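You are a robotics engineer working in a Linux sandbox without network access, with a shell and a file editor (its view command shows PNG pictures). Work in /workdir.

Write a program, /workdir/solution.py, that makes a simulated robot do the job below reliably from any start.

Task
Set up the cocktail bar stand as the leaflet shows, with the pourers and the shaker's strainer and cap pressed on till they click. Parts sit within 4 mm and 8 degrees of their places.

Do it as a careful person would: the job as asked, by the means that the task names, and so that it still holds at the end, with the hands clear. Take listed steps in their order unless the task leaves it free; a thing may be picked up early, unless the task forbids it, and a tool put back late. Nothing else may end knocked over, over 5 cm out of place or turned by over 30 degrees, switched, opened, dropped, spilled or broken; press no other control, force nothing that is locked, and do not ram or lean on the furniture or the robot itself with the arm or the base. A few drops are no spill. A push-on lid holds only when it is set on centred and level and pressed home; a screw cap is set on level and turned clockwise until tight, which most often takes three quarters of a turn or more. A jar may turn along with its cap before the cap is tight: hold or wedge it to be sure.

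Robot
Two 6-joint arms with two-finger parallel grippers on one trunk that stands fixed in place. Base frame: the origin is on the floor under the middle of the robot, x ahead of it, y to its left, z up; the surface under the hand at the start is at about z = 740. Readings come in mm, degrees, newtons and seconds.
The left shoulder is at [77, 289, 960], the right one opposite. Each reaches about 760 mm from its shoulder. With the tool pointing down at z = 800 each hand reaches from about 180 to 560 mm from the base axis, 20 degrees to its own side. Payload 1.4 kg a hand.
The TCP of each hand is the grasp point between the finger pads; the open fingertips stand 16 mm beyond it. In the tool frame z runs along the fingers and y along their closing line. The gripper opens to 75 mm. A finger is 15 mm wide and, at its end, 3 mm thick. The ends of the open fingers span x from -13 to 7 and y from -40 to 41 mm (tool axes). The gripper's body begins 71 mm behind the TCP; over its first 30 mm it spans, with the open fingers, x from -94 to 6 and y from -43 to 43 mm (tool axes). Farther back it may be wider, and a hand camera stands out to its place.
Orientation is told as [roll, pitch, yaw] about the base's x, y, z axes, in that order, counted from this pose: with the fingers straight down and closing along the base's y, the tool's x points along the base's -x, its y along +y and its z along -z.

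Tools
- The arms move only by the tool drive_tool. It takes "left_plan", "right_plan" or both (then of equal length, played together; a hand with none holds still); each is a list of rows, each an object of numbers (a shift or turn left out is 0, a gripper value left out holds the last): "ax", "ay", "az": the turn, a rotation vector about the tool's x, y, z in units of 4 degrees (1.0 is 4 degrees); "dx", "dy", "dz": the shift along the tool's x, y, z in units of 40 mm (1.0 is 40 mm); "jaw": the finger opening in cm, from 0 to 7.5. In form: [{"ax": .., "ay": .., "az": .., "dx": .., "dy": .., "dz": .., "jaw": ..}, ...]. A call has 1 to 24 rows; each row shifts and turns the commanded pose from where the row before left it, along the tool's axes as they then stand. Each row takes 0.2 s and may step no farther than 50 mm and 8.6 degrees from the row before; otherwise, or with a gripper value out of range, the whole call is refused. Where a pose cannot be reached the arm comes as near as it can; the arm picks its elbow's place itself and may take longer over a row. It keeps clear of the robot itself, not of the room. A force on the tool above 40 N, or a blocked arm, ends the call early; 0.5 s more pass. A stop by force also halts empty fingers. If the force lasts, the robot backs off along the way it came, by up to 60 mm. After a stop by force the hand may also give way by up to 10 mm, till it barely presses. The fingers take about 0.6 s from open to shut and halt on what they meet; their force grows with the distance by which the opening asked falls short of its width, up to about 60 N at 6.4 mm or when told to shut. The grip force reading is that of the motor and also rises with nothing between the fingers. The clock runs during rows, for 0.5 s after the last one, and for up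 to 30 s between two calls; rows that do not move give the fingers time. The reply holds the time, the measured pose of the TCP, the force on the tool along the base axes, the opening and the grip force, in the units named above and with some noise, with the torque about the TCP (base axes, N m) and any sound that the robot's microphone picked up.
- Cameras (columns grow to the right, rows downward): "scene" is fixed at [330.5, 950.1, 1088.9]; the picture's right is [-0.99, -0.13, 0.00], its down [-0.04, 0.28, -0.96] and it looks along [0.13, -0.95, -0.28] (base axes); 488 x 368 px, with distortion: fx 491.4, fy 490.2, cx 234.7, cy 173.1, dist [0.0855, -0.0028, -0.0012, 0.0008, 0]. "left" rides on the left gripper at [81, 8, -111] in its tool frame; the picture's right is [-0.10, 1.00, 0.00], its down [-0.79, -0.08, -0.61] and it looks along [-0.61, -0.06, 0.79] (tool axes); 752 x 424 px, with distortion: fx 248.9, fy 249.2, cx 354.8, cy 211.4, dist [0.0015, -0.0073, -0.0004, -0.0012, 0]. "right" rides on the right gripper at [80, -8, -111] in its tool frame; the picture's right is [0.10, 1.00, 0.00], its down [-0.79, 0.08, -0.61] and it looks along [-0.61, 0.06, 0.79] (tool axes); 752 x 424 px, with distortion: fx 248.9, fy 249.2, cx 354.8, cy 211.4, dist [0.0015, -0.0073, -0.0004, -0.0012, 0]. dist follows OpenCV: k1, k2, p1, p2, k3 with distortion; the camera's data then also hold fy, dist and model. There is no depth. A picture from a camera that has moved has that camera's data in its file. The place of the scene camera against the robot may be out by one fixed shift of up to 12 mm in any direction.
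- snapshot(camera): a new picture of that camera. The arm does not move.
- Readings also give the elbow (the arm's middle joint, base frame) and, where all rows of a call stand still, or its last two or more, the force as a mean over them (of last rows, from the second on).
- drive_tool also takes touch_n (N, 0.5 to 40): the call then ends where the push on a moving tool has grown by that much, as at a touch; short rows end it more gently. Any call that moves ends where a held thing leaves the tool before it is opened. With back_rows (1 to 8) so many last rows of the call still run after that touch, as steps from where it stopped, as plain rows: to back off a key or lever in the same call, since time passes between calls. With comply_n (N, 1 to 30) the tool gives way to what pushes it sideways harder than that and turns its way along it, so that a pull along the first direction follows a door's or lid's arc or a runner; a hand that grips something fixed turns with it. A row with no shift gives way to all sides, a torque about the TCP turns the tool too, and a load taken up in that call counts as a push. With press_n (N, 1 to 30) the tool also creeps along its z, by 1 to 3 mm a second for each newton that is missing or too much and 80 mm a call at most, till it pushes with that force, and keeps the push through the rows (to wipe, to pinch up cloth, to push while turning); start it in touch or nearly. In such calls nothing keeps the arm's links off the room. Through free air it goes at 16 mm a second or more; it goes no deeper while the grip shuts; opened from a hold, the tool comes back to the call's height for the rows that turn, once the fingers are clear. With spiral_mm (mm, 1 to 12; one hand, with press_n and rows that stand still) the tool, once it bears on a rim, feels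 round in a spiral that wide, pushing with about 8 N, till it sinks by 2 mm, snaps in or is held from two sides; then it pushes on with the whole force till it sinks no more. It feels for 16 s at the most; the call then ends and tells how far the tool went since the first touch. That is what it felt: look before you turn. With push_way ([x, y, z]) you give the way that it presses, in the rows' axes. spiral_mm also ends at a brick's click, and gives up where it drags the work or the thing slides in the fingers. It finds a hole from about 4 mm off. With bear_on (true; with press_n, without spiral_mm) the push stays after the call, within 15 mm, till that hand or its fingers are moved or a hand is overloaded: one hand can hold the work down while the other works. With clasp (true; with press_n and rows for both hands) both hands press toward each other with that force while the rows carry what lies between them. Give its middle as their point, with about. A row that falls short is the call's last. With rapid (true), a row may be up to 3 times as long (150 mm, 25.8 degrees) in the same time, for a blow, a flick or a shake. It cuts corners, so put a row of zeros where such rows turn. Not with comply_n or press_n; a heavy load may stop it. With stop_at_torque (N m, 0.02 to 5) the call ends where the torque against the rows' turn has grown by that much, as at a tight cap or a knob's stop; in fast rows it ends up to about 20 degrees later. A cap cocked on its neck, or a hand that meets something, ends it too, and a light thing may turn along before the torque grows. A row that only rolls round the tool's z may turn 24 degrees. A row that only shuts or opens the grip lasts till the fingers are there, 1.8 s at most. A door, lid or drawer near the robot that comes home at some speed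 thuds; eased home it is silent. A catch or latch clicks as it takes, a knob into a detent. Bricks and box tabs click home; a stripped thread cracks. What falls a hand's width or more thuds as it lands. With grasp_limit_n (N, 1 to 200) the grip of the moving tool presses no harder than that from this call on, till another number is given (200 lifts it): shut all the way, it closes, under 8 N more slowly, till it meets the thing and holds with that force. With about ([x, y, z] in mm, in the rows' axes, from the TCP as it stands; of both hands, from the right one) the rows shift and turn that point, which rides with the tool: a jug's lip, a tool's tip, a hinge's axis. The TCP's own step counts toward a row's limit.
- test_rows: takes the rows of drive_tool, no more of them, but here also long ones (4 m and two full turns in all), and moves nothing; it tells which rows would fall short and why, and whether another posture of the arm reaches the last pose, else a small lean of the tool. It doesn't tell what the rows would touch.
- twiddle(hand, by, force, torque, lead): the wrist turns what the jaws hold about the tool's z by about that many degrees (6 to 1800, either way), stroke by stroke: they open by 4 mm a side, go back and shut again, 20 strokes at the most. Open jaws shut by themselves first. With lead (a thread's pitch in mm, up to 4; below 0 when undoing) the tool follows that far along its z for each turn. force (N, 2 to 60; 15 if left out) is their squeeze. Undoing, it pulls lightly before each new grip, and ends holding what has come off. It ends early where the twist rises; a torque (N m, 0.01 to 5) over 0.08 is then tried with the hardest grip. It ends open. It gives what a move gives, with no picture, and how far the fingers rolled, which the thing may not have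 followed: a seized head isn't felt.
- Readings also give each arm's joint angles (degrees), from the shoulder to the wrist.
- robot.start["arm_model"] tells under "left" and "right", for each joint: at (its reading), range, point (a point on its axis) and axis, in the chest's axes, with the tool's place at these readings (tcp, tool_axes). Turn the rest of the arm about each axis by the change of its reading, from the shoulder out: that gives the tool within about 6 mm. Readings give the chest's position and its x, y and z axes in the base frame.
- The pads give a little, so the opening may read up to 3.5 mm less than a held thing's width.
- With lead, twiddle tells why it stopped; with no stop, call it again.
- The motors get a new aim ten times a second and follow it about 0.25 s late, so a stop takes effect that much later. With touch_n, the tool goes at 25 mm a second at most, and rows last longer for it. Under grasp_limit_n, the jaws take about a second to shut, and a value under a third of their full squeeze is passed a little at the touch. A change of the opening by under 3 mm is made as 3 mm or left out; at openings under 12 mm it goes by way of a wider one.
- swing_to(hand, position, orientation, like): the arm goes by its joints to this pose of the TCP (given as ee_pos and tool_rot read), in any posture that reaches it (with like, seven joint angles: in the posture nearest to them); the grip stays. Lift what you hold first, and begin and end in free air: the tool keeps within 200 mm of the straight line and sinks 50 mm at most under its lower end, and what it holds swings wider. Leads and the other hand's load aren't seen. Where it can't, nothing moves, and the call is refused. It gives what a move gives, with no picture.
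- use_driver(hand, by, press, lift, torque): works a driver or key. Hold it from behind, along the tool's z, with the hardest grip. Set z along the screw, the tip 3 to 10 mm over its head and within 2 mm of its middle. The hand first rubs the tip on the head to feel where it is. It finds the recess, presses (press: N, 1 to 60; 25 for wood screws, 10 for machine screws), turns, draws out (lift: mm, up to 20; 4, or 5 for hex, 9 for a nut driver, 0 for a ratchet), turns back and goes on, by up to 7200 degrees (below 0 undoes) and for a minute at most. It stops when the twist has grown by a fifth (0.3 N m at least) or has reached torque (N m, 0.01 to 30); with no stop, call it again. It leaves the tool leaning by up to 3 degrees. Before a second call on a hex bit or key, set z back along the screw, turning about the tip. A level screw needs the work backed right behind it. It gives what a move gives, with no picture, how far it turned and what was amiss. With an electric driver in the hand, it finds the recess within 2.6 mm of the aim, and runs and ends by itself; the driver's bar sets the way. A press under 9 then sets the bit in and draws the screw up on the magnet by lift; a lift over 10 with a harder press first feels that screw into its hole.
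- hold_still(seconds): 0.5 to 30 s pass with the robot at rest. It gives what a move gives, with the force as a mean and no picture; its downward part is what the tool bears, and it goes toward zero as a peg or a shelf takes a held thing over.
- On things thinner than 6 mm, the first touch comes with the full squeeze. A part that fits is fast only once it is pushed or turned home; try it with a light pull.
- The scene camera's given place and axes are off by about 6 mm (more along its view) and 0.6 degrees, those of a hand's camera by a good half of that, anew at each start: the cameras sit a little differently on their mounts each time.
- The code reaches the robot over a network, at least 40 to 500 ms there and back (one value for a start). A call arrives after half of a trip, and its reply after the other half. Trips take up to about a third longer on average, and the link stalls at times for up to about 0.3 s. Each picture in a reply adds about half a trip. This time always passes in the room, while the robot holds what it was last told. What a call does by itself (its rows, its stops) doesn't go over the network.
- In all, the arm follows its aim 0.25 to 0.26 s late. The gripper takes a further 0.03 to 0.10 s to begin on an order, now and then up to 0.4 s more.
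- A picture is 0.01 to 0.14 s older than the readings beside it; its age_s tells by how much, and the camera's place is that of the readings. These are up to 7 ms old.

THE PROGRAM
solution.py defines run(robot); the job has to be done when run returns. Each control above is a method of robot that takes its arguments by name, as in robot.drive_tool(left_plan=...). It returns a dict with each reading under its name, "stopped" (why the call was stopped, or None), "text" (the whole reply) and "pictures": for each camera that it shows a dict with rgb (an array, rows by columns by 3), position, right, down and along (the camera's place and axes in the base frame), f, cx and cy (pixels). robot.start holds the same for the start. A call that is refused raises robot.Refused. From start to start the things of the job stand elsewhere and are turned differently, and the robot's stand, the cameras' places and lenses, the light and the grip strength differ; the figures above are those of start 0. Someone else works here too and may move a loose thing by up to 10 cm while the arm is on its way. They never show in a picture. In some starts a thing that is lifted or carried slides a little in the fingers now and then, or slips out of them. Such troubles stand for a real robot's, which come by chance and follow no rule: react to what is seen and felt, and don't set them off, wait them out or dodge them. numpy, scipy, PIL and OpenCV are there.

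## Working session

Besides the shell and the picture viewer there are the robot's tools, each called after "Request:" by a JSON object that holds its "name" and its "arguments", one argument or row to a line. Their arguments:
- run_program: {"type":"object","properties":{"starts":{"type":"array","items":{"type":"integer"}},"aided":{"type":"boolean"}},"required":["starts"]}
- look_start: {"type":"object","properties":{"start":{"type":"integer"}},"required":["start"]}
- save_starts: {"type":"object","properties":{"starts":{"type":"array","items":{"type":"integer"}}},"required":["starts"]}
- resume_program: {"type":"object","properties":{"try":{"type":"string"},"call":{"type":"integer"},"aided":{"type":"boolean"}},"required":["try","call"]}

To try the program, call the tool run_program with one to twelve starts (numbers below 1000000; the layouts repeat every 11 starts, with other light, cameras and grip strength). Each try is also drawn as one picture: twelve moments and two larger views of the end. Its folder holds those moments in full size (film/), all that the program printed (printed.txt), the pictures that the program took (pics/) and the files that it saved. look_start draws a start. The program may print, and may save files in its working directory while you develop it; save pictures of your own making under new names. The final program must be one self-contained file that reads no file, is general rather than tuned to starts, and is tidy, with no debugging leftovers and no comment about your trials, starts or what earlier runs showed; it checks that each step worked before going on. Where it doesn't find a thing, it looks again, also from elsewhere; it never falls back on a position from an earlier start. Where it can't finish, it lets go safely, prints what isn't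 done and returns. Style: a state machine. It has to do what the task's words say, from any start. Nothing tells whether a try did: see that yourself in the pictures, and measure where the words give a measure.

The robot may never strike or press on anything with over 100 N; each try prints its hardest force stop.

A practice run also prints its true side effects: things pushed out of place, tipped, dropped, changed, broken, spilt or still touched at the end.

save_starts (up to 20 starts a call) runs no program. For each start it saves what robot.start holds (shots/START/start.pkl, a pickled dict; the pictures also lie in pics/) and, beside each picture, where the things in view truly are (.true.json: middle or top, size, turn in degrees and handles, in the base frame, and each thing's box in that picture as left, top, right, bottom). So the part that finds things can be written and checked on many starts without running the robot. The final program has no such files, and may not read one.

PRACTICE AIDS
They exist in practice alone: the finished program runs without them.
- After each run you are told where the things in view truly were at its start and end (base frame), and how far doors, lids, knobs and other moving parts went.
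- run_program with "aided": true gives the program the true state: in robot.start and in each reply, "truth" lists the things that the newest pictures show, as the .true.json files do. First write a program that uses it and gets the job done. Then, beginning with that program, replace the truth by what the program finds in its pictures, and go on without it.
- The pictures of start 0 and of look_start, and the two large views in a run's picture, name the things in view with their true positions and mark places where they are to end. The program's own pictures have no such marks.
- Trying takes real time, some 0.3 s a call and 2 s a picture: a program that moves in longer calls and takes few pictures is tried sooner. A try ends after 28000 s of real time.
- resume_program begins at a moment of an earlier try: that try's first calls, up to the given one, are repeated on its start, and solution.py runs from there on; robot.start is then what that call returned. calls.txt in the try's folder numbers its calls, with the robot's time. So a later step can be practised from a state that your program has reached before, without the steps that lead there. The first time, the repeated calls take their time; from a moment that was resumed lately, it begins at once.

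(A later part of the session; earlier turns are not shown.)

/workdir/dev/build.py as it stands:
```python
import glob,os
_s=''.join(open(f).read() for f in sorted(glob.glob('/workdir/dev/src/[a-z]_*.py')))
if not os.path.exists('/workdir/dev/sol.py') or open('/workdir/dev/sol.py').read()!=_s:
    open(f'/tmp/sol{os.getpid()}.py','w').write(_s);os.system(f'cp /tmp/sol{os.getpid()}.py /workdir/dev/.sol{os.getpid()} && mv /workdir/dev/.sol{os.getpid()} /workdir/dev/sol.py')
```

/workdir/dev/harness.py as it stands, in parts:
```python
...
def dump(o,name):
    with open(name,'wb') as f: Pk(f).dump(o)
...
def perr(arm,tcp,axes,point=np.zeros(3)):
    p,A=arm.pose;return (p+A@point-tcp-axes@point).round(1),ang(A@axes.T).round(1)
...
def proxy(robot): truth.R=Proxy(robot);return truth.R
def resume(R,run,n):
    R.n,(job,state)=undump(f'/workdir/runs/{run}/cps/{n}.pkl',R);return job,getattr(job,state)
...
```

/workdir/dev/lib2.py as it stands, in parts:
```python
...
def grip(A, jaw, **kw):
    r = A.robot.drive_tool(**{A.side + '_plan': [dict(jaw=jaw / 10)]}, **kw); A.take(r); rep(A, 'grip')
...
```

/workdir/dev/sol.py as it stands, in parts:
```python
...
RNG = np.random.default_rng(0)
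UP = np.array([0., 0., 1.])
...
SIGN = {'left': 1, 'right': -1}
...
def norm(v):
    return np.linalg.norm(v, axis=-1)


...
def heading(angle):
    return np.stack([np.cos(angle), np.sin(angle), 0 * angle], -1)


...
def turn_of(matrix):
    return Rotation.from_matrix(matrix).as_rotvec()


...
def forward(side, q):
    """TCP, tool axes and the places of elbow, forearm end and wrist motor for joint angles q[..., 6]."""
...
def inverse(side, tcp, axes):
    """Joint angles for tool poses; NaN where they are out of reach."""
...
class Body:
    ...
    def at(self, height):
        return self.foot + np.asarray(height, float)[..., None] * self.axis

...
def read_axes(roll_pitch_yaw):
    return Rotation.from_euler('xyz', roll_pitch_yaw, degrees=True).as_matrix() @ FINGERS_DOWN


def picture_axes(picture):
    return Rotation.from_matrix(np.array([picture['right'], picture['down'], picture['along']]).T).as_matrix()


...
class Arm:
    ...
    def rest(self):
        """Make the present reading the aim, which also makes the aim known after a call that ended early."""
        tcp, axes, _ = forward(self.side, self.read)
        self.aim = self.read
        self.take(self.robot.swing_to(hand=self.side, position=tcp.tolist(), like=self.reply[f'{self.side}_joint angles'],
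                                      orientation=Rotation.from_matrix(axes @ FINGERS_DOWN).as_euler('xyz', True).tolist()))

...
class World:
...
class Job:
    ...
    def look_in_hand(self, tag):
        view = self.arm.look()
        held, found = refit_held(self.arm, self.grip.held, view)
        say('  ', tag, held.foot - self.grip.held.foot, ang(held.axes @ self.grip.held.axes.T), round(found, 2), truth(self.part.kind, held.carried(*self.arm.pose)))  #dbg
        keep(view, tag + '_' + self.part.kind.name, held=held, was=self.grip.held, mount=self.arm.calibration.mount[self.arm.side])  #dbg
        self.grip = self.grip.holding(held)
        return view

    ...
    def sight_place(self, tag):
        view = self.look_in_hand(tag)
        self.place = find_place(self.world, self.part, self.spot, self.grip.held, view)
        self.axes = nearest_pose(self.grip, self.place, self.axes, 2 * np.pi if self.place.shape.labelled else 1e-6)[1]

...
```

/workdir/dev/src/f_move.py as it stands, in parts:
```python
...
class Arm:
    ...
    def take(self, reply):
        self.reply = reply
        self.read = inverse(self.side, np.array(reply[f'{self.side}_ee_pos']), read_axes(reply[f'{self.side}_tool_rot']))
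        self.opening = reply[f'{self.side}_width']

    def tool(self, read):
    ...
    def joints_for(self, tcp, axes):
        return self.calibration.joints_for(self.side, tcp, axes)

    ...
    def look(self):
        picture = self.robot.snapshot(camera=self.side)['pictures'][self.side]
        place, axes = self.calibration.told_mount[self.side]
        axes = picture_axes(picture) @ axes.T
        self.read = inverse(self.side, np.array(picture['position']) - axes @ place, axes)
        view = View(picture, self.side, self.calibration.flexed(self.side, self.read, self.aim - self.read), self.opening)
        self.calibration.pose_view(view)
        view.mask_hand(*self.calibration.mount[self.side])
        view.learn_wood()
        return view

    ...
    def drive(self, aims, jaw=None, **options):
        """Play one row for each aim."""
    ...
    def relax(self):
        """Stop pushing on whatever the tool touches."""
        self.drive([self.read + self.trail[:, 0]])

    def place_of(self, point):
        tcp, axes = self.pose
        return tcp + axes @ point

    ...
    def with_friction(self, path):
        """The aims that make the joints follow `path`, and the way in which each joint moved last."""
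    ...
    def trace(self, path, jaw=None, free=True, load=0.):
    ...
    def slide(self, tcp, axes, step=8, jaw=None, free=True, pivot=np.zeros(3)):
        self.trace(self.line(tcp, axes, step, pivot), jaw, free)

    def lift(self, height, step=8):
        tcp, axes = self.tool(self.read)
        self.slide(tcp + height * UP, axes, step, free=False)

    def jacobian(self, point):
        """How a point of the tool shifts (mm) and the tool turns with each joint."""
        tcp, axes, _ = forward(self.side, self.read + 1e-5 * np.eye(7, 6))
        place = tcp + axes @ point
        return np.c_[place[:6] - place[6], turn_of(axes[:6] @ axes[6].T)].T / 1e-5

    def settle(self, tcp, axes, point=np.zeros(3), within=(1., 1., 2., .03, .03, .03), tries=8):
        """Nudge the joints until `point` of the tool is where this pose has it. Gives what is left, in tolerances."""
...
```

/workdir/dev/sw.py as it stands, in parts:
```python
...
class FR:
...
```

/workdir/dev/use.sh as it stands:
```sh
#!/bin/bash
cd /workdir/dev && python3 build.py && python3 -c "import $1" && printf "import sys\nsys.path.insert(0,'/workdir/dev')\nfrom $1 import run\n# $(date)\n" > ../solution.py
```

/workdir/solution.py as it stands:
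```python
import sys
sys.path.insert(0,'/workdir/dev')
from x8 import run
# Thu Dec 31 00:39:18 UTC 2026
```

```bash
cd /workdir/dev; python3 - <<'E'
import re
s=open('src/f_move.py').read()
s=s.replace("""        self.reply = reply
        self.read = inverse(self.side, np.array(reply[f'{self.side}_ee_pos']), read_axes(reply[f'{self.side}_tool_rot']))
        self.opening = reply[f'{self.side}_width']
""","""        self.reply, self.opening = reply, reply[f'{self.side}_width']
        self.read = np.radians(np.delete(reply[f'{self.side}_joint angles'], 2) * np.array([1, 1, 1, 1, -1, 1]) + [0, 0, 0, 0, 90, 0])
        self.sharpen(reply[f'{self.side}_ee_pos'], read_axes(reply[f'{self.side}_tool_rot']), np.zeros(3), .0005)

    def sharpen(self, place, axes, point, doubt):
        \"\"\"Readings are rounded; the told place of a point of the tool, with the tool's axes, sharpens the joints'.\"\"\"
        noise = np.array([.04] * 3 + [.0005] * 3)
        tcp, now, _ = forward(self.side, self.read)
        misfit = np.r_[place - tcp - now @ point, turn_of(axes @ now.T)] / noise
        slope = self.jacobian(point) / noise[:, None]
        self.read = self.read + np.linalg.solve(slope.T @ slope + np.eye(6) / doubt ** 2, slope.T @ misfit)
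""")
s=s.replace("""        axes = picture_axes(picture) @ axes.T
        self.read = inverse(self.side, np.array(picture['position']) - axes @ place, axes)
""","""        self.sharpen(picture['position'], picture_axes(picture) @ axes.T, place, .001)
""")
open('src/f_move.py','w').write(s)
E
cat > t.py <<'E'
from sw import *
for i in range(0,11,3):
    W=World(FR(i))
    for a in W.arms:
        r=a.reply;q=inverse(a.side,np.array(r[a.side+'_ee_pos']),read_axes(r[a.side+'_tool_rot']))
        print(r[a.side+'_joint angles'],np.degrees(a.read),np.degrees(a.read-q),forward(a.side,a.read)[0]-r[a.side+'_ee_pos'],r['chest position'])
E
python3 t.py
cat > x8.py <<'E'
from harness import *
def run(robot):
    R=proxy(robot);job,state=resume(R,'024_start1',584);arm=job.arm
    np.set_printoptions(precision=2,suppress=True,linewidth=170)
    d=np.degrees
    arm.lift(35);arm.relax();arm.take(R.hold_still(seconds=1))
    log=[]
    for j,(step,n) in enumerate([(.1,16),(.3,18),(.15,18),(.15,16),(.15,16)]):
        q0=arm.read.copy()
        for s in (-1,1,-1):
            out=[]
            for k in range(n if s>0 else n*2//3):
                a=arm.aim.copy();a[j]+=s*np.radians(step);arm.drive([a]);log.append((j,s,arm.aim.copy(),arm.read.copy(),R.clock))
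                out.append(f'{d(arm.aim-q0)[j]:.2f}>{d(arm.read-q0)[j]:.2f}')
            print(j,s,' '.join(out),'others',d(arm.read-q0))
        r=arm.read.copy();arm.take(R.hold_still(seconds=5));print(' creep',d(arm.read-r),'lag',d(arm.aim-arm.read));arm.relax()
    pickle.dump(log,open('log.pkl','wb'))
E
./use.sh x8
```

```text
[32.1, 17.7, 0.0, 87.8, 74.5, 90.6, 31.8] [ -9.7  -0.2 113.   91.6 -16.5   5.6] [ 22.4 -18.   25.3  17.1 -17.1  37.5] [-133.5  121.2   25.3] [0.1, -0.1, 960.0]
[-37.0, 6.0, 0.0, 102.5, 72.0, 90.2, -36.3] [-37.    6.  102.5  72.   -0.2 -36.3] [ 0. -0.  0. -0.  0. -0.] [ 0. -0.  0.] [0.1, -0.1, 960.0]
[44.7, 17.4, 0.0, 87.6, 74.6, 89.4, 44.1] [ -1.2 -14.6 131.3 106.4 -18.4  13.3] [ 43.4 -32.1  43.7  31.8 -17.9  57.3] [-199.5  205.4   50.7] [0.1, -0.1, 960.1]
[-49.2, 3.8, 0.0, 94.7, 81.2, 90.4, -48.6] [-49.2   3.8  94.7  81.2  -0.4 -48.6] [-0. -0.  0. -0.  0. -0.] [ 0. -0. -0.] [0.1, -0.1, 960.1]
[25.9, 6.9, 0.0, 96.2, 76.9, 89.4, 25.6] [ -8.7  -5.2 110.3  88.2 -15.4   3.9] [ 17.2 -12.2  14.1  11.3 -14.7  29.5] [-85.4  70.6  13.6] [-0.0, 0.1, 960.1]
[-32.0, 5.7, 0.0, 103.0, 72.2, 90.5, -31.3] [-32.    5.7 103.   72.2  -0.5 -31.3] [ 0.  -0.   0.  -0.  -0.1  0.1] [ 0.  0. -0.] [-0.0, 0.1, 960.1]
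[29.6, 13.3, 0.0, 86.5, 79.9, 89.4, 29.3] [ -9.7  -2.7 106.9  95.5 -16.2   4.6] [ 19.9 -16.   20.5  15.6 -15.6  33.9] [-115.2  100.5   21.3] [0.1, -0.1, 960.0]
[-29.1, 6.3, 0.0, 95.9, 78.2, 90.4, -28.4] [-29.1   6.3  95.9  78.2  -0.4 -28.4] [ 0.  0. -0.  0. -0.  0.] [0. 0. 0.] [0.1, -0.1, 960.0]
```

Request:
{"name": "resume_program", "arguments": {
  "try": "024_start1",
  "call": 584,
  "aided": false
}}

```text
start 1: the program ran to its end; ended at 982 s after 205 calls; force stops 0; side effects: bar pick2 is still touched; picture: runs/028_start1/film.png
truly, at the start (base frame, mm): orange bitters bottle middle [596.0, 350.0, 787.0], turned -60.0 degrees; green bitters bottle middle [374.0, 217.0, 787.0], turned 161.0 degrees; red bitters bottle middle [352.0, 320.0, 787.0], turned 128.0 degrees; olive pick middle [455.0, -387.0, 789.0], turned -94.0 degrees; olive pick middle [451.0, -431.0, 789.0], turned -94.0 degrees; olive pick middle [521.0, -240.0, 789.0], turned -95.0 degrees; olive pick middle [515.0, -285.0, 789.0], turned -94.0 degrees; steel stirrer middle [514.0, -347.0, 819.0], turned -94.0 degrees; wooden muddler middle [506.0, -414.0, 815.0], turned -94.0 degrees; olive jar middle [516.0, 254.0, 774.0], turned 45.0 degrees; steel jigger middle [330.0, 135.0, 765.0], turned 160.0 degrees; shaker tin middle [267.0, -246.0, 790.0], turned -172.0 degrees; brass pourer middle [578.0, -320.0, 750.0], turned 100.0 degrees; brass pourer middle [335.0, -60.0, 750.0], turned -72.0 degrees; brass pourer middle [400.0, -304.0, 750.0], turned -77.0 degrees; shaker strainer middle [233.0, -419.0, 762.0], turned 171.0 degrees
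truly, at the end (base frame, mm): orange bitters bottle middle [484.0, 123.0, 803.0], turned -89.0 degrees; green bitters bottle middle [485.0, 59.0, 803.0], turned -90.0 degrees; red bitters bottle middle [485.0, -6.0, 803.0], turned -74.0 degrees; olive pick middle [419.0, 142.0, 855.0], turned -46.0 degrees; steel stirrer middle [473.0, -91.0, 775.0], turned 83.0 degrees; wooden muddler middle [500.0, -48.0, 843.0], turned -12.0 degrees; olive jar middle [410.0, -24.0, 792.0], turned 44.0 degrees; shaker tin middle [484.0, -120.0, 808.0], turned -133.0 degrees; brass pourer middle [541.0, 78.0, 750.0], turned 173.0 degrees; brass pourer middle [291.0, -1.0, 750.0], turned -156.0 degrees; brass pourer middle [485.0, -6.0, 861.0], turned -77.0 degrees; shaker strainer middle [484.0, -120.0, 871.0], turned 170.0 degrees; shaker cap middle [484.0, -120.0, 893.0], turned -57.0 degrees; bar stand middle [449.0, 0.0, 756.0], turned -90.0 degrees; leaflet middle [774.0, 10.0, 873.0], turned -99.0 degrees; copper dish middle [550.0, 520.0, 749.0], turned -90.0 degrees
 -2.34>-1.96 -2.04>-1.95 -1.74>-1.92 -1.44>-1.98 -1.14>-1.93 -0.84>-1.91 -0.54>-1.92 -0.24>-1.65 0.06>-1.64 0.36>-1.11 0.66>-1.06 0.96>-0.79 1.26>-0.27 1.56>-0.03 1.86>0.01 others [ 0.06  0.01  0.69 -0.81 -0.02  0.03]
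1 -1 1.56>0.04 1.26>0.21 0.96>0.17 0.66>0.19 0.36>0.14 0.06>0.16 -0.24>0.13 -0.54>0.15 -0.84>0.11 -1.14>0.09 -1.44>0.09 -1.74>0.03 others [ 0.05  0.03  0.14 -0.47 -0.1  -0.02]
 creep [-0.01 -0.07 -0.03 -0.03  0.   -0.01] lag [-0.08 -1.71 -0.64  0.37  0.21  0.03]
2 -1 -0.80>0.00 -0.95>0.03 -1.10>-0.01 -1.25>-0.09 -1.40>-0.07 -1.55>-0.18 -1.70>-0.16 -1.85>-0.40 -2.00>-0.47 -2.15>-0.86 -2.30>-0.85 -2.45>-0.87 others [-0.05 -0.07 -0.87 -0.08 -0.02 -0.07]
2 1 -2.30>-0.95 -2.15>-0.98 -2.00>-0.98 -1.85>-0.99 -1.70>-0.93 -1.55>-0.96 -1.40>-0.87 -1.25>-0.93 -1.10>-0.70 -0.95>-0.61 -0.80>-0.40 -0.65>-0.47 -0.50>-0.47 -0.35>-0.41 -0.20>-0.33 -0.05>-0.07 0.10>-0.01 0.25>0.09 others [ 0.08  0.05  0.09 -0.4  -0.07  0.03]
2 -1 0.10>0.30 -0.05>0.32 -0.20>0.32 -0.35>0.30 -0.50>0.31 -0.65>0.30 -0.80>0.42 -0.95>0.37 -1.10>0.07 -1.25>0.10 -1.40>-0.09 -1.55>-0.05 others [ 0.06 -0.05 -0.05 -0.45 -0.03 -0.02]
 creep [ 0.   -0.01 -0.02 -0.03 -0.    0.  ] lag [-0.11  0.08 -1.48  0.45  0.18 -0.03]
3 -1 -0.27>0.00 -0.42>-0.00 -0.57>-0.89 -0.72>-0.81 -0.87>-0.89 -1.02>-0.89 -1.17>-0.87 -1.32>-0.91 -1.47>-1.07 -1.62>-1.11 others [ 0.01  0.01 -0.1  -1.11 -0.07 -0.09]
3 1 -1.47>-1.12 -1.32>-1.09 -1.17>-1.17 -1.02>-1.27 -0.87>-1.48 -0.72>-1.44 -0.57>-1.43 -0.42>-1.44 -0.27>-1.42 -0.12>-1.41 0.03>-1.18 0.18>-0.97 0.33>-0.97 0.48>-0.68 0.63>-0.60 0.78>-0.62 others [-0.06  0.01  0.18 -0.62  0.05 -0.03]
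3 -1 0.63>-0.60 0.48>-0.57 0.33>-0.19 0.18>-0.10 0.03>-0.11 -0.12>-0.11 -0.27>-0.11 -0.42>-0.11 -0.57>-0.12 -0.72>-0.13 others [ 0.02  0.02 -0.14 -0.13 -0.    0.01]
 creep [-0.03  0.02 -0.05  0.01  0.   -0.01] lag [-0.01  0.02 -0.37 -0.6   0.21 -0.07]
4 -1 0.04>0.01 -0.11>0.03 -0.26>-0.07 -0.41>-0.07 -0.56>-0.37 -0.71>-0.39 -0.86>-0.39 -1.01>-0.69 -1.16>-0.69 -1.31>-1.00 others [ 0.02  0.   -0.04 -0.09 -1.   -0.04]
4 1 -1.16>-1.10 -1.01>-1.10 -0.86>-1.10 -0.71>-1.10 -0.56>-1.09 -0.41>-1.00 -0.26>-1.00 -0.11>-0.89 0.04>-0.89 0.19>-0.89 0.34>-0.89 0.49>-0.29 0.64>-0.39 0.79>-0.39 0.94>0.00 1.09>0.22 others [ 0.06 -0.01  0.01 -0.26  0.22 -0.06]
4 -1 0.94>0.22 0.79>0.20 0.64>0.21 0.49>0.11 0.34>0.11 0.19>0.01 0.04>0.08 -0.11>0.08 -0.26>-0.00 -0.41>0.00 others [-0.02  0.    0.17 -0.52  0.   -0.01]
 creep [-0.    0.01  0.   -0.    0.    0.  ] lag [ 0.    0.07 -0.73  0.39 -0.41 -0.01]
```

```bash
cd /workdir; head -c 1900 runs/028_start1/printed.txt
```

```text
0 -1 -0.02>-0.06 -0.12>-0.10 -0.22>-0.18 -0.32>-0.18 -0.42>-0.15 -0.52>-0.20 -0.62>-0.21 -0.72>-0.22 -0.82>-0.26 -0.92>-0.45 others [-0.45 -0.19  0.32 -0.1  -0.02  0.02]
0 1 -0.82>-0.49 -0.72>-0.49 -0.62>-0.47 -0.52>-0.41 -0.42>-0.42 -0.32>-0.37 -0.22>-0.26 -0.12>-0.19 -0.02>-0.17 0.08>-0.15 0.18>-0.13 0.28>-0.11 0.38>0.03 0.48>0.05 0.58>0.22 0.68>0.28 others [ 0.28 -0.03 -0.22 -0.02 -0.08  0.08]
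0 -1 0.58>0.28 0.48>0.28 0.38>0.25 0.28>0.20 0.18>0.15 0.08>0.08 -0.02>0.10 -0.12>0.03 -0.22>-0.02 -0.32>-0.03 others [-0.03 -0.14 -0.1  -0.07 -0.07  0.03]
 creep [-0.03 -0.01 -0.   -0.03 -0.    0.03] lag [-0.25  0.12 -1.07  0.5   0.09 -0.04]
1 -1 -0.24>-0.03 -0.54>-0.01 -0.84>-0.04 -1.14>-0.06 -1.44>-0.14 -1.74>-0.19 -2.04>-0.18 -2.34>-0.57 -2.64>-0.88 -2.94>-1.22 -3.24>-1.24 -3.54>-1.87 others [ 0.1  -1.87 -0.05 -0.27 -0.2  -0.  ]
1 1 -3.24>-1.99 -2.94>-1.98 -2.64>-1.97 -2.34>-1.96 -2.04>-1.95 -1.74>-1.92 -1.44>-1.98 -1.14>-1.93 -0.84>-1.91 -0.54>-1.92 -0.24>-1.65 0.06>-1.64 0.36>-1.11 0.66>-1.06 0.96>-0.79 1.26>-0.27 1.56>-0.03 1.86>0.01 others [ 0.06  0.01  0.69 -0.81 -0.02  0.03]
1 -1 1.56>0.04 1.26>0.21 0.96>0.17 0.66>0.19 0.36>0.14 0.06>0.16 -0.24>0.13 -0.54>0.15 -0.84>0.11 -1.14>0.09 -1.44>0.09 -1.74>0.03 others [ 0.05  0.03  0.14 -0.47 -0.1  -0.02]
 creep [-0.01 -0.07 -0.03 -0.03  0.   -0.01] lag [-0.08 -1.71 -0.64  0.37  0.21  0.03]
2 -1 -0.80>0.00 -0.95>0.03 -1.10>-0.01 -1.25>-0.09 -1.40>-0.07 -1.55>-0.18 -1.70>-0.16 -1.85>-0.40 -2.00>-0.47 -2.15>-0.86 -2.30>-0.85 -2.45>-0.87 others [-0.05 -0.07 -0.87 -0.08 -0.02 -0.07]
2 1 -2.30>-0.95 -2.15>-0.98 -2.00>-0.98 -1.85>-0.99 -1.70>-0.93 -1.55>-0.96 -1.40>-0.87 -1.25>-0.93 -1.10>-0.70 -0.95>-0.61 -0.80>-0.40 -0.65>-0.47 -0.50>-0.47 -0.35>-0.41 -0.20>-0.33 -0.05>-0.07 0.10>-0.01 0.25>0.09 others [ 0.08  0.05  0.09 -0.4  -0.07  0.03]
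2 -1 0.10>0.30 -0.05>0.32 -0.20>0.32 -0.35>0.30 -0.50>0.31 -0.65>0.30 -0.80>0.42 -0.95>0.
```

```bash
cd /workdir/dev; python3 - <<'E'
s=open('src/f_move.py').read()
s=s.replace("""        self.read = np.radians(np.delete(reply[f'{self.side}_joint angles'], 2) * np.array([1, 1, 1, 1, -1, 1]) + [0, 0, 0, 0, 90, 0])
""","""        azimuth, shoulder, _, elbow, pitch, swing, roll = np.radians(reply[f'{self.side}_joint angles'])
        mirror = -SIGN[self.side]
        self.read = np.array([mirror * azimuth, shoulder, elbow, pitch, mirror * (np.pi / 2 - swing), mirror * roll])
""")
open('src/f_move.py','w').write(s)
E
python3 t.py | cut -c1-150
cat > x8.py <<'E'
from harness import *
def run(robot):
    R=proxy(robot);job,state=resume(R,'024_start1',584);arm=job.arm
    np.set_printoptions(precision=1,suppress=True,linewidth=170)
    d=np.degrees;tip=job.grip.held.foot
    arm.lift(35);tcp0,axes=arm.pose;out=heading(arm.read[0]);B=np.array([out,np.cross(UP,out),UP])
    def err(t): return B@(arm.place_of(tip)-t-axes@tip)
    print('settle')
    for k in range(6):
        t=tcp0+RNG.uniform(-5,5,3);arm.slide(t,axes,4);e=[err(t)]
        for n in range(7):
            if arm.settle(t,axes,tip,(.5,.5,2.,.04,.04,.08),1)<1: e.append(err(t));break
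            e.append(err(t))
        print(' ',*e)
    print('integral')
    for k in range(4):
        t=tcp0+RNG.uniform(-5,5,3);arm.slide(t,axes,4);e=[err(t)]
        for n in range(8):
            if norm(e[-1][:2])<.5: break
            J=arm.jacobian(tip)[:3,:3];arm.drive([arm.aim+np.r_[np.linalg.solve(J,-B.T@(e[-1]*[1,1,.3])),0,0,0]]);e.append(err(t))
        print(' ',*e)
    print('strokes')
    arm.slide(tcp0,axes,4);a=arm.aim.copy()
    q=arm.joints_for(tcp0+np.array([0,10,20,20,10,0,-6])[:,None]*UP,np.array([axes]*7))
    arm.trace(q[1:6]);aims=arm.with_friction(q[1:])[0]
    for k in range(6):
        arm.drive(aims[:-1]);e=err(tcp0)
        if k%2: arm.drive(aims[-1:]);print('  ',e,'then',err(tcp0))
        else: arm.drive(aims);print('  ',e,'long',err(tcp0))
E
./use.sh x8
```

```text
[32.1, 17.7, 0.0, 87.8, 74.5, 90.6, 31.8] [-32.1  17.7  87.8  74.5   0.6 -31.8] [ 0.  -0.   0.1 -0.1 -0.   0. ] [-0.  0. -0.] [0.1, -0.1, 960.0]
[-37.0, 6.0, 0.0, 102.5, 72.0, 90.2, -36.3] [-37.    6.  102.5  72.   -0.2 -36.3] [ 0. -0.  0. -0.  0. -0.] [ 0. -0.  0.] [0.1, -0.1, 960.0]
[44.7, 17.4, 0.0, 87.6, 74.6, 89.4, 44.1] [-44.6  17.5  87.6  74.6  -0.5 -44.1] [ 0. -0.  0. -0. -0. -0.] [-0. -0.  0.] [0.1, -0.1, 960.1]
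[-49.2, 3.8, 0.0, 94.7, 81.2, 90.4, -48.6] [-49.2   3.8  94.7  81.2  -0.4 -48.6] [-0. -0.  0. -0.  0. -0.] [ 0. -0. -0.] [0.1, -0.1, 960.1]
[25.9, 6.9, 0.0, 96.2, 76.9, 89.4, 25.6] [-25.9   6.9  96.2  76.9  -0.6 -25.6] [-0. -0.  0. -0.  0. -0.] [-0.  0.  0.] [-0.0, 0.1, 960.1]
[-32.0, 5.7, 0.0, 103.0, 72.2, 90.5, -31.3] [-32.    5.7 103.   72.2  -0.5 -31.3] [ 0.  -0.   0.  -0.  -0.1  0.1] [ 0.  0. -0.] [-0.0, 0.1, 960.1]
[29.6, 13.3, 0.0, 86.5, 79.9, 89.4, 29.3] [-29.6  13.3  86.4  79.9  -0.6 -29.3] [ 0. -0.  0. -0. -0.  0.] [-0.  0. -0.] [0.1, -0.1, 960.0]
[-29.1, 6.3, 0.0, 95.9, 78.2, 90.4, -28.4] [-29.1   6.3  95.9  78.2  -0.4 -28.4] [ 0.  0. -0.  0. -0.  0.] [0. 0. 0.] [0.1, -0.1, 960.0]
```

Request:
{"name": "resume_program", "arguments": {
  "try": "024_start1",
  "call": 584,
  "aided": false
}}

```text
start 1: the program ran to its end; ended at 871 s after 79 calls; force stops 0; side effects: bar pick2 is still touched; picture: runs/029_start1/film.png
truly, at the start (base frame, mm): orange bitters bottle middle [596.0, 350.0, 787.0], turned -60.0 degrees; green bitters bottle middle [374.0, 217.0, 787.0], turned 161.0 degrees; red bitters bottle middle [352.0, 320.0, 787.0], turned 128.0 degrees; olive pick middle [455.0, -387.0, 789.0], turned -94.0 degrees; olive pick middle [451.0, -431.0, 789.0], turned -94.0 degrees; olive pick middle [521.0, -240.0, 789.0], turned -95.0 degrees; olive pick middle [515.0, -285.0, 789.0], turned -94.0 degrees; steel stirrer middle [514.0, -347.0, 819.0], turned -94.0 degrees; wooden muddler middle [506.0, -414.0, 815.0], turned -94.0 degrees; olive jar middle [516.0, 254.0, 774.0], turned 45.0 degrees; steel jigger middle [330.0, 135.0, 765.0], turned 160.0 degrees; shaker tin middle [267.0, -246.0, 790.0], turned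 -172.0 degrees; brass pourer middle [578.0, -320.0, 750.0], turned 100.0 degrees; brass pourer middle [335.0, -60.0, 750.0], turned -72.0 degrees; brass pourer middle [400.0, -304.0, 750.0], turned -77.0 degrees; shaker strainer middle [233.0, -419.0, 762.0], turned 171.0 degrees
truly, at the end (base frame, mm): orange bitters bottle middle [484.0, 123.0, 803.0], turned -89.0 degrees; green bitters bottle middle [485.0, 59.0, 803.0], turned -90.0 degrees; red bitters bottle middle [485.0, -6.0, 803.0], turned -74.0 degrees; olive pick middle [416.0, 135.0, 841.0], turned -48.0 degrees; steel stirrer middle [473.0, -91.0, 775.0], turned 83.0 degrees; wooden muddler middle [500.0, -48.0, 843.0], turned -12.0 degrees; olive jar middle [410.0, -24.0, 792.0], turned 44.0 degrees; shaker tin middle [484.0, -120.0, 808.0], turned -133.0 degrees; brass pourer middle [541.0, 78.0, 750.0], turned 173.0 degrees; brass pourer middle [291.0, -1.0, 750.0], turned -156.0 degrees; brass pourer middle [485.0, -6.0, 861.0], turned -77.0 degrees; shaker strainer middle [484.0, -120.0, 871.0], turned 170.0 degrees; shaker cap middle [484.0, -120.0, 893.0], turned -57.0 degrees; bar stand middle [449.0, 0.0, 756.0], turned -90.0 degrees; leaflet middle [774.0, 10.0, 873.0], turned -99.0 degrees; copper dish middle [550.0, 520.0, 749.0], turned -90.0 degrees
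settle
  [0.2 2.6 2.1] [1.  0.  2.3] [ 1.2 -0.1  1.1] [ 1.1 -0.   1. ] [ 1.6 -0.1  0.6] [ 1.4 -0.4 -1.3] [ 1.6 -0.5 -1.4] [ 1.5  0.3 -1.6]
  [ 3.  -2.3 -0.1] [ 0.2  0.1 -0.9]
  [3.7 1.5 4.6] [0.2 0.1 0.6]
  [4.2 3.1 3.5] [5.3 1.3 3.2] [ 0.4 -0.6  1.7] [-1.3 -0.3  1.6] [ 0.1 -0.9  2. ] [ 0.2 -0.2  1.8] [0.3 0.  1.6] [0.7 0.  1.7]
  [-1.1  2.8 -6. ] [ 0.4  1.2 -0.8] [ 0.4  0.2 -1. ] [ 0.5 -0.1 -1. ] [ 0.3 -0.4 -1.1] [ 0.7  0.5 -1. ] [ 0.8  0.2 -0.8] [ 0.7 -0.1 -0.8]
  [ 1.7 -1.7  2.5] [ 1.9 -0.3  3.9] [1.3 0.5 0.1] [1.5 0.8 0.2] [1.4 0.2 0.2] [ 1.2 -0.5 -0. ] [ 0.1 -0.5  0. ] [-0.5  0.4 -0.2]
integral
  [-4.6  2.4 -9. ] [-1.9 -0.3 -5.6] [-1.7  0.3 -5.5] [-1.2 -0.1 -5.1] [ 2.6 -0.1 -1.2] [ 4.3 -0.2  0.2] [2.2 0.1 2. ] [-1.3 -0.2  1.3] [-1.1 -0.3  1.4]
  [ 4.4 -1.1  4.9] [ 1.4 -1.3  4.2] [ 0.9 -0.9  3.7] [0.7 1.  3.8] [-0.   1.5  3.3] [-0.6  2.   2.9] [-1.5  2.   0.8] [-1.7  1.   0. ] [-0.6  0.3 -3.6]
  [4.  1.3 2.1] [3.4 1.8 5.8] [2.4 1.  5.8] [-0.7 -1.3  4.3] [-1.1 -2.   4.4] [-2.  -2.   4.2] [-2.  -1.6  4.1] [-0.9 -0.3  5.4] [-0.7 -1.   5.7]
  [-0.2  0.4  1.5]
strokes
   [-4.   0.8 -4.2] long [-1.3 -0.  -8.3]
   [-5.9  0.7 -8. ] then [ -2.8   0.4 -11.2]
   [-3.8  0.8 -7. ] long [-0.9 -0.  -9.4]
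   [-3.7  1.3 -6.4] then [-0.4  0.6 -9.5]
   [ -4.7   0.7 -11.9] long [ -1.5   0.3 -11.8]
   [ -7.7   1.1 -10.4] then [ -1.5   1.3 -10.9]
```

```bash
cd /workdir/dev; cat > x8.py <<'E'
from harness import *
def run(robot):
    R=proxy(robot);job,state=resume(R,'024_start1',584);arm=job.arm
    np.set_printoptions(precision=2,suppress=True,linewidth=170,floatmode='fixed',sign=' ')
    d=np.degrees
    arm.lift(35);arm.relax();arm.take(R.hold_still(seconds=1));q0=arm.read.copy()
    log=[]
    for j,step,n in [(1,-.5,7),(1,.5,13),(3,-.25,6),(3,.25,10)]:
        for k in range(n):
            a=arm.aim.copy();a[j]+=np.radians(step);arm.drive([a]);q1=arm.read.copy();r=R.hold_still(seconds=3);arm.take(r)
            W=np.r_[np.array(r.get('right_mean force',r['right_contact_force']))/1000,r['right_wrist_torque']]
            tau=-W@arm.jacobian(np.zeros(3))
            log.append((j,arm.aim.copy(),q1,arm.read.copy(),W))
            print(j,d(q1-q0)[1:4],d(arm.read-q0)[1:4],'lag',d(arm.aim-arm.read)[:5],'tau',d(tau/arm.STIFFNESS)[:5])
    pickle.dump(log,open('log.pkl','wb'))
E
./use.sh x8
```

```text
(no output)
```

Request:
{"name": "resume_program", "arguments": {
  "try": "024_start1",
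  "call": 584,
  "aided": false
}}

```text
start 1: the program ran to its end; ended at 956 s after 75 calls; force stops 0; side effects: bar pick2 is still touched; picture: runs/030_start1/film.png
truly, at the start (base frame, mm): orange bitters bottle middle [596.0, 350.0, 787.0], turned -60.0 degrees; green bitters bottle middle [374.0, 217.0, 787.0], turned 161.0 degrees; red bitters bottle middle [352.0, 320.0, 787.0], turned 128.0 degrees; olive pick middle [455.0, -387.0, 789.0], turned -94.0 degrees; olive pick middle [451.0, -431.0, 789.0], turned -94.0 degrees; olive pick middle [521.0, -240.0, 789.0], turned -95.0 degrees; olive pick middle [515.0, -285.0, 789.0], turned -94.0 degrees; steel stirrer middle [514.0, -347.0, 819.0], turned -94.0 degrees; wooden muddler middle [506.0, -414.0, 815.0], turned -94.0 degrees; olive jar middle [516.0, 254.0, 774.0], turned 45.0 degrees; steel jigger middle [330.0, 135.0, 765.0], turned 160.0 degrees; shaker tin middle [267.0, -246.0, 790.0], turned -172.0 degrees; brass pourer middle [578.0, -320.0, 750.0], turned 100.0 degrees; brass pourer middle [335.0, -60.0, 750.0], turned -72.0 degrees; brass pourer middle [400.0, -304.0, 750.0], turned -77.0 degrees; shaker strainer middle [233.0, -419.0, 762.0], turned 171.0 degrees
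truly, at the end (base frame, mm): orange bitters bottle middle [484.0, 123.0, 803.0], turned -89.0 degrees; green bitters bottle middle [485.0, 59.0, 803.0], turned -90.0 degrees; red bitters bottle middle [485.0, -6.0, 803.0], turned -74.0 degrees; olive pick middle [411.0, 132.0, 834.0], turned -46.0 degrees; steel stirrer middle [473.0, -91.0, 775.0], turned 83.0 degrees; wooden muddler middle [500.0, -48.0, 843.0], turned -12.0 degrees; olive jar middle [410.0, -24.0, 792.0], turned 44.0 degrees; shaker tin middle [484.0, -120.0, 808.0], turned -133.0 degrees; brass pourer middle [541.0, 78.0, 750.0], turned 173.0 degrees; brass pourer middle [291.0, -1.0, 750.0], turned -156.0 degrees; brass pourer middle [485.0, -6.0, 861.0], turned -77.0 degrees; shaker strainer middle [484.0, -120.0, 871.0], turned 170.0 degrees; shaker cap middle [484.0, -120.0, 893.0], turned -57.0 degrees; bar stand middle [449.0, 0.0, 756.0], turned -90.0 degrees; leaflet middle [774.0, 10.0, 873.0], turned -99.0 degrees; copper dish middle [550.0, 520.0, 749.0], turned -90.0 degrees
 -0.01 -0.06] [-0.68 -0.07 -0.03] lag [ 0.02  1.16 -0.96  0.38  0.09] tau [ 0.07 -0.29 -0.60 -3.99  0.26]
1 [-0.65 -0.06 -0.05] [-0.62 -0.05 -0.07] lag [ 0.00  1.60 -0.98  0.41  0.09] tau [-0.01 -0.06 -0.38 -3.06 -0.14]
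1 [-0.08  0.11 -0.14] [ 0.34 -0.12  0.03] lag [-0.02  1.15 -0.91  0.31  0.09] tau [ 0.01  0.03 -0.19 -1.85 -0.07]
1 [ 0.37 -0.05  0.04] [ 0.44 -0.10  0.04] lag [-0.06  1.54 -0.93  0.31  0.07] tau [ 0.07 -0.41 -0.93 -6.20  0.06]
1 [ 0.52 -0.17 -0.03] [ 0.52 -0.06 -0.13] lag [-0.03  1.96 -0.97  0.47  0.07] tau [-0.01  0.43  0.31  0.71 -0.08]
1 [ 1.22 -0.00 -0.18] [ 1.26  0.01 -0.20] lag [-0.03  1.72 -1.03  0.55  0.03] tau [ 0.03 -0.13 -0.56 -4.32 -0.13]
3 [ 1.57  0.04 -0.23] [ 1.73 -0.04 -0.23] lag [ 0.03  1.25 -0.99  0.32  0.03] tau [-0.00 -0.58 -1.16 -7.45 -0.10]
3 [ 1.75 -0.10 -0.20] [ 1.77 -0.12 -0.22] lag [-0.03  1.21 -0.91  0.06  0.07] tau [ 0.01 -0.15 -0.52 -3.86  0.17]
3 [ 1.76 -0.07 -0.26] [ 1.80 -0.17 -0.22] lag [-0.01  1.18 -0.86 -0.18  0.07] tau [ 0.02 -0.57 -1.16 -7.56 -0.02]
3 [ 1.81 -0.18 -0.26] [ 1.86 -0.26 -0.26] lag [ 0.02  1.12 -0.76 -0.40  0.03] tau [ 0.01 -0.15 -0.49 -3.63  0.27]
3 [ 1.86 -0.31 -0.68] [ 1.90 -0.32 -0.68] lag [-0.07  1.08 -0.70 -0.23  0.13] tau [ 0.02 -0.00 -0.19 -1.78  0.01]
3 [ 1.87 -0.25 -0.73] [ 1.91 -0.29 -0.74] lag [-0.08  1.07 -0.74 -0.41  0.13] tau [ 0.02 -0.36 -0.82 -5.63 -0.00]
3 [ 1.91 -0.31 -0.75] [ 1.95 -0.36 -0.72] lag [-0.05  1.03 -0.67 -0.18  0.12] tau [ 0.06 -0.14 -0.46 -3.46  0.23]
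3 [ 1.97 -0.41 -0.68] [ 1.99 -0.30 -0.86] lag [-0.07  1.00 -0.72  0.20  0.13] tau [ 0.01  0.44  0.52  2.56 -0.08]
3 [ 2.00 -0.30 -0.84] [ 2.02 -0.28 -0.83] lag [-0.05  0.96 -0.75  0.43  0.12] tau [ 0.11  0.37  0.40  1.81  0.09]
3 [ 1.97 -0.14 -0.86] [ 2.00 -0.17 -0.86] lag [ 0.03  0.98 -0.85  0.70  0.03] tau [-0.03 -0.20 -0.48 -3.27 -0.19]
3 [ 2.02 -0.18 -0.67] [ 2.03 -0.20 -0.69] lag [-0.01  0.95 -0.82  0.79  0.07] tau [ 0.02 -0.30 -0.62 -4.00 -0.05]
3 [ 2.02 -0.18 -0.64] [ 2.07 -0.26 -0.53] lag [-0.01  0.91 -0.77  0.88  0.07] tau [ 0.03 -0.16 -0.41 -2.67 -0.18]
3 [ 2.07 -0.26 -0.56] [ 2.09 -0.28 -0.49] lag [-0.01  0.89 -0.74  1.08  0.07] tau [ 0.04  0.06  0.06  0.30  0.15]
3 [ 2.12 -0.31 -0.48] [ 2.11 -0.21 -0.48] lag [-0.04  0.87 -0.82  1.32  0.07] tau [-0.07  0.16  0.17  0.84 -0.27]
3 [ 2.07 -0.27  0.44] [ 2.12 -0.39  0.66] lag [-0.04  0.86 -0.64  0.44  0.01] tau [ 0.00 -0.52 -1.01 -6.41 -0.01]
3 [ 2.14 -0.43  0.67] [ 2.16 -0.44  0.69] lag [-0.00  0.82 -0.59  0.66  0.01] tau [-0.04 -0.12 -0.37 -2.66  0.01]
```

```bash
cd /workdir; head -n 16 runs/030_start1/printed.txt
```

```text
1 [-0.02  0.01  0.02] [-0.05  0.00  0.03] lag [-0.02 -0.47 -1.03  0.31  0.14] tau [ 0.05 -0.15  0.01  0.61 -0.06]
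1 [-0.10  0.03  0.01] [-0.13 -0.02  0.01] lag [ 0.05 -0.89 -1.01  0.33  0.07] tau [-0.03 -0.36 -0.25 -0.64 -0.24]
1 [-0.16 -0.08  0.05] [-0.19 -0.10  0.06] lag [ 0.01 -1.33 -0.92  0.29  0.14] tau [ 0.02 -0.18  0.21  2.39 -0.04]
1 [-0.47 -0.06 -0.04] [-0.85  0.04 -0.25] lag [-0.03 -1.16 -1.06  0.59  0.12] tau [-0.03 -0.12  0.27  2.72 -0.38]
1 [-0.89  0.02 -0.23] [-0.95  0.02 -0.26] lag [ 0.02 -1.57 -1.04  0.60  0.14] tau [ 0.03 -0.46 -0.14  0.68 -0.08]
1 [-1.18 -0.29 -0.05] [-1.56 -0.25 -0.04] lag [-0.04 -1.46 -0.77  0.39  0.17] tau [ 0.09 -0.13  0.28  3.04  0.07]
1 [-1.60 -0.26 -0.02] [-1.62 -0.33 -0.03] lag [-0.03 -1.90 -0.70  0.38  0.17] tau [-0.01 -0.50 -0.13  0.80 -0.11]
1 [-1.59 -0.38 -0.03] [-1.63 -0.36 -0.03] lag [-0.05 -1.39 -0.67  0.38  0.17] tau [ 0.03  0.14  0.72  5.47 -0.13]
1 [-1.64 -0.29 -0.07] [-1.66 -0.29 -0.06] lag [-0.00 -0.86 -0.74  0.40  0.12] tau [ 0.03  0.15  0.60  4.44 -0.16]
1 [-1.69 -0.16 -0.12] [-1.69 -0.18 -0.13] lag [ 0.03 -0.33 -0.85  0.48  0.14] tau [ 0.03 -0.31 -0.25 -0.88 -0.03]
1 [-1.64 -0.27 -0.06] [-1.68 -0.16 -0.13] lag [-0.03  0.16 -0.86  0.48  0.17] tau [ 0.04  0.27  0.49  3.12  0.10]
1 [-1.61 -0.18 -0.18] [-1.63 -0.11 -0.19] lag [-0.02  0.61 -0.92  0.53  0.09] tau [-0.04  0.35  0.47  2.60 -0.02]
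1 [-1.62 -0.09 -0.18] [-1.60 -0.06 -0.18] lag [-0.06  1.08 -0.97  0.53  0.12] tau [ 0.07  0.32  0.31  1.26  0.05]
1 [-1.61  0.03 -0.21] [-1.58  0.04 -0.23] lag [-0.01  1.56 -1.07  0.57  0.12] tau [ 0.06 -0.06 -0.35 -2.69  0.24]
1 [-0.71 -0.01 -0.06] [-0.68 -0.07 -0.03] lag [ 0.02  1.16 -0.96  0.38  0.09] tau [ 0.07 -0.29 -0.60 -3.99  0.26]
1 [-0.65 -0.06 -0.05] [-0.62 -0.05 -0.07] lag [ 0.00  1.60 -0.98  0.41  0.09] tau [-0.01 -0.06 -0.38 -3.06 -0.14]
```

```bash
cd /workdir/dev; cat > x8.py <<'E'
from harness import *
def run(robot):
    R=proxy(robot);job,state=resume(R,'024_start1',584);arm=job.arm
    job.sight_place('over');held=job.grip.held;mouth=job.place.at(job.step.depth)
    for n,off in enumerate([(0,0,0),(-2,0,0),(0,2,0)]):
        tcp=mouth+off+5*UP-job.axes@held.foot
        arm.slide(tcp,job.axes,4);arm.settle(tcp,job.axes,held.foot,(.7,.7,1.5,.04,.04,.08),6);print('start',*perr(arm,tcp,job.axes,held.foot))
        job.look_in_hand('pre')
        r=R.drive_tool(right_plan=[{'dx':0}]*3,press_n=4,spiral_mm=4,push_way=(job.axes.T@-UP).tolist());arm.take(r)
        print([l for l in r['text'].split('\n') if not l.startswith(('left','right','chest'))],R.clock)
        print('end',arm.place_of(held.foot)-mouth,r['right_contact_force'])
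        arm.rest();job.look_in_hand('try')
        arm.lift(10-(arm.place_of(held.foot)-mouth)[2],4)
E
./use.sh x8
```

```text
(no output)
```

Request:
{"name": "resume_program", "arguments": {
  "try": "024_start1",
  "call": 584,
  "aided": true
}}

```text
start 1: the program ran to its end; ended at 851 s after 26 calls; force stops 0; side effects: bar pick2 is still touched; picture: runs/031_start1/film.png
truly, at the start (base frame, mm): orange bitters bottle middle [596.0, 350.0, 787.0], turned -60.0 degrees; green bitters bottle middle [374.0, 217.0, 787.0], turned 161.0 degrees; red bitters bottle middle [352.0, 320.0, 787.0], turned 128.0 degrees; olive pick middle [455.0, -387.0, 789.0], turned -94.0 degrees; olive pick middle [451.0, -431.0, 789.0], turned -94.0 degrees; olive pick middle [521.0, -240.0, 789.0], turned -95.0 degrees; olive pick middle [515.0, -285.0, 789.0], turned -94.0 degrees; steel stirrer middle [514.0, -347.0, 819.0], turned -94.0 degrees; wooden muddler middle [506.0, -414.0, 815.0], turned -94.0 degrees; olive jar middle [516.0, 254.0, 774.0], turned 45.0 degrees; steel jigger middle [330.0, 135.0, 765.0], turned 160.0 degrees; shaker tin middle [267.0, -246.0, 790.0], turned -172.0 degrees; brass pourer middle [578.0, -320.0, 750.0], turned 100.0 degrees; brass pourer middle [335.0, -60.0, 750.0], turned -72.0 degrees; brass pourer middle [400.0, -304.0, 750.0], turned -77.0 degrees; shaker strainer middle [233.0, -419.0, 762.0], turned 171.0 degrees
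truly, at the end (base frame, mm): orange bitters bottle middle [484.0, 123.0, 803.0], turned -89.0 degrees; green bitters bottle middle [485.0, 59.0, 803.0], turned -90.0 degrees; red bitters bottle middle [485.0, -6.0, 803.0], turned -74.0 degrees; olive pick middle [410.0, 141.0, 832.0], turned -46.0 degrees; steel stirrer middle [473.0, -91.0, 775.0], turned 83.0 degrees; wooden muddler middle [500.0, -48.0, 843.0], turned -12.0 degrees; olive jar middle [410.0, -24.0, 792.0], turned 44.0 degrees; shaker tin middle [484.0, -120.0, 808.0], turned -133.0 degrees; brass pourer middle [541.0, 78.0, 750.0], turned 173.0 degrees; brass pourer middle [291.0, -1.0, 750.0], turned -156.0 degrees; brass pourer middle [485.0, -6.0, 861.0], turned -77.0 degrees; shaker cap middle [484.0, -120.0, 893.0], turned -57.0 degrees; bar stand middle [449.0, 0.0, 756.0], turned -90.0 degrees; leaflet middle [774.0, 10.0, 873.0], turned -99.0 degrees; copper dish middle [550.0, 520.0, 749.0], turned -90.0 degrees
   over [ 1.2 -0.6  1.2] [ 0.2 -0.  -0.4] 0.41 T[10, 4, 0] z[781.0, 873.0] tilt1 yaw-44.0
    stand [-2.9  0.  -0.5] 0.3
start [ 0.2 -0.1 -0.3] [ 0.1 -0.   1.1]
   pre [ 0.   0.5 -0.1] [-0.2  0.   0.4] 0.32 T[11, 3, 1] z[774.0, 865.0] tilt1 yaw-43.0
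   ! call 592 drive_tool {'the right tool went since the first touch': [1.2, 0.8, -1.2]}
['clock: 818.3', 'the right tool went since the first touch: [1.2, 0.8, -1.2]'] 818.3
end [11.5  9.2  1.6] [0.6, 3.4, 6.6]
   try [ 0.2  0.7 -0.7] [-0.2  0.   0.5] 0.37 T[7, 0, 0] z[772.0, 863.0] tilt4 yaw-47.0
start [ 0.2  0.3 -0.2] [ 0.3  0.5 -0.9]
   pre [ 0.4  0.3 -0.7] [-0.1  0.   0.3] 0.37 T[8, -1, 1] z[774.0, 867.0] tilt11 yaw-50.0
   ! call 599 drive_tool {'stopped': 'stopped in row 3 (right hand): it sank and bears again, or is held from two sides; the commanded pose is now the measured one', 'the right tool went since the first touch': [12.0, 14.6, -7.5], 'stopped in row 3 (right hand)': 'it sank and bears again, or is held from two sides; the commanded pose is now the measured one'}
['clock: 828.2', 'the right tool went since the first touch: [12.0, 14.6, -7.5]', 'stopped in row 3 (right hand): it sank and bears again, or is held from two sides; the commanded pose is now the measured one'] 828.2
end [15.3 18.6 -7.1] [0.4, -0.8, 0.0]
   try [-0.   1.2 -0.4] [-0.3  0.   0.8] 0.28 T[1, -10, 4] z[769.0, 857.0] tilt27 yaw-51.0
start [-0.4 -0.2  0.2] [ 0.   0.5 -0.3]
   pre [ 0.3 -1.8 -0.4] [ 0.4  0.  -1.1] 0.39 T[0, -9, 5] z[784.0, 870.0] tilt31 yaw-49.0
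   ! call 607 drive_tool {'the right tool went since the first touch': [10.3, 13.2, -16.5]}
['clock: 847.3', 'the right tool went since the first touch: [10.3, 13.2, -16.5]'] 847.3
end [ 19.8  30.6 -31. ] [-3.0, -2.8, 3.1]
   try [ 0.3  2.4 -0.6] [-0.6  0.   1.5] 0.29 T[-5, -18, 13] z[766.0, 837.0] tilt50 yaw-47.0
```

```bash
cd /workdir/dev; python3 ov.py 024_start1 muddler 6 r
```

```text
(no output)
```

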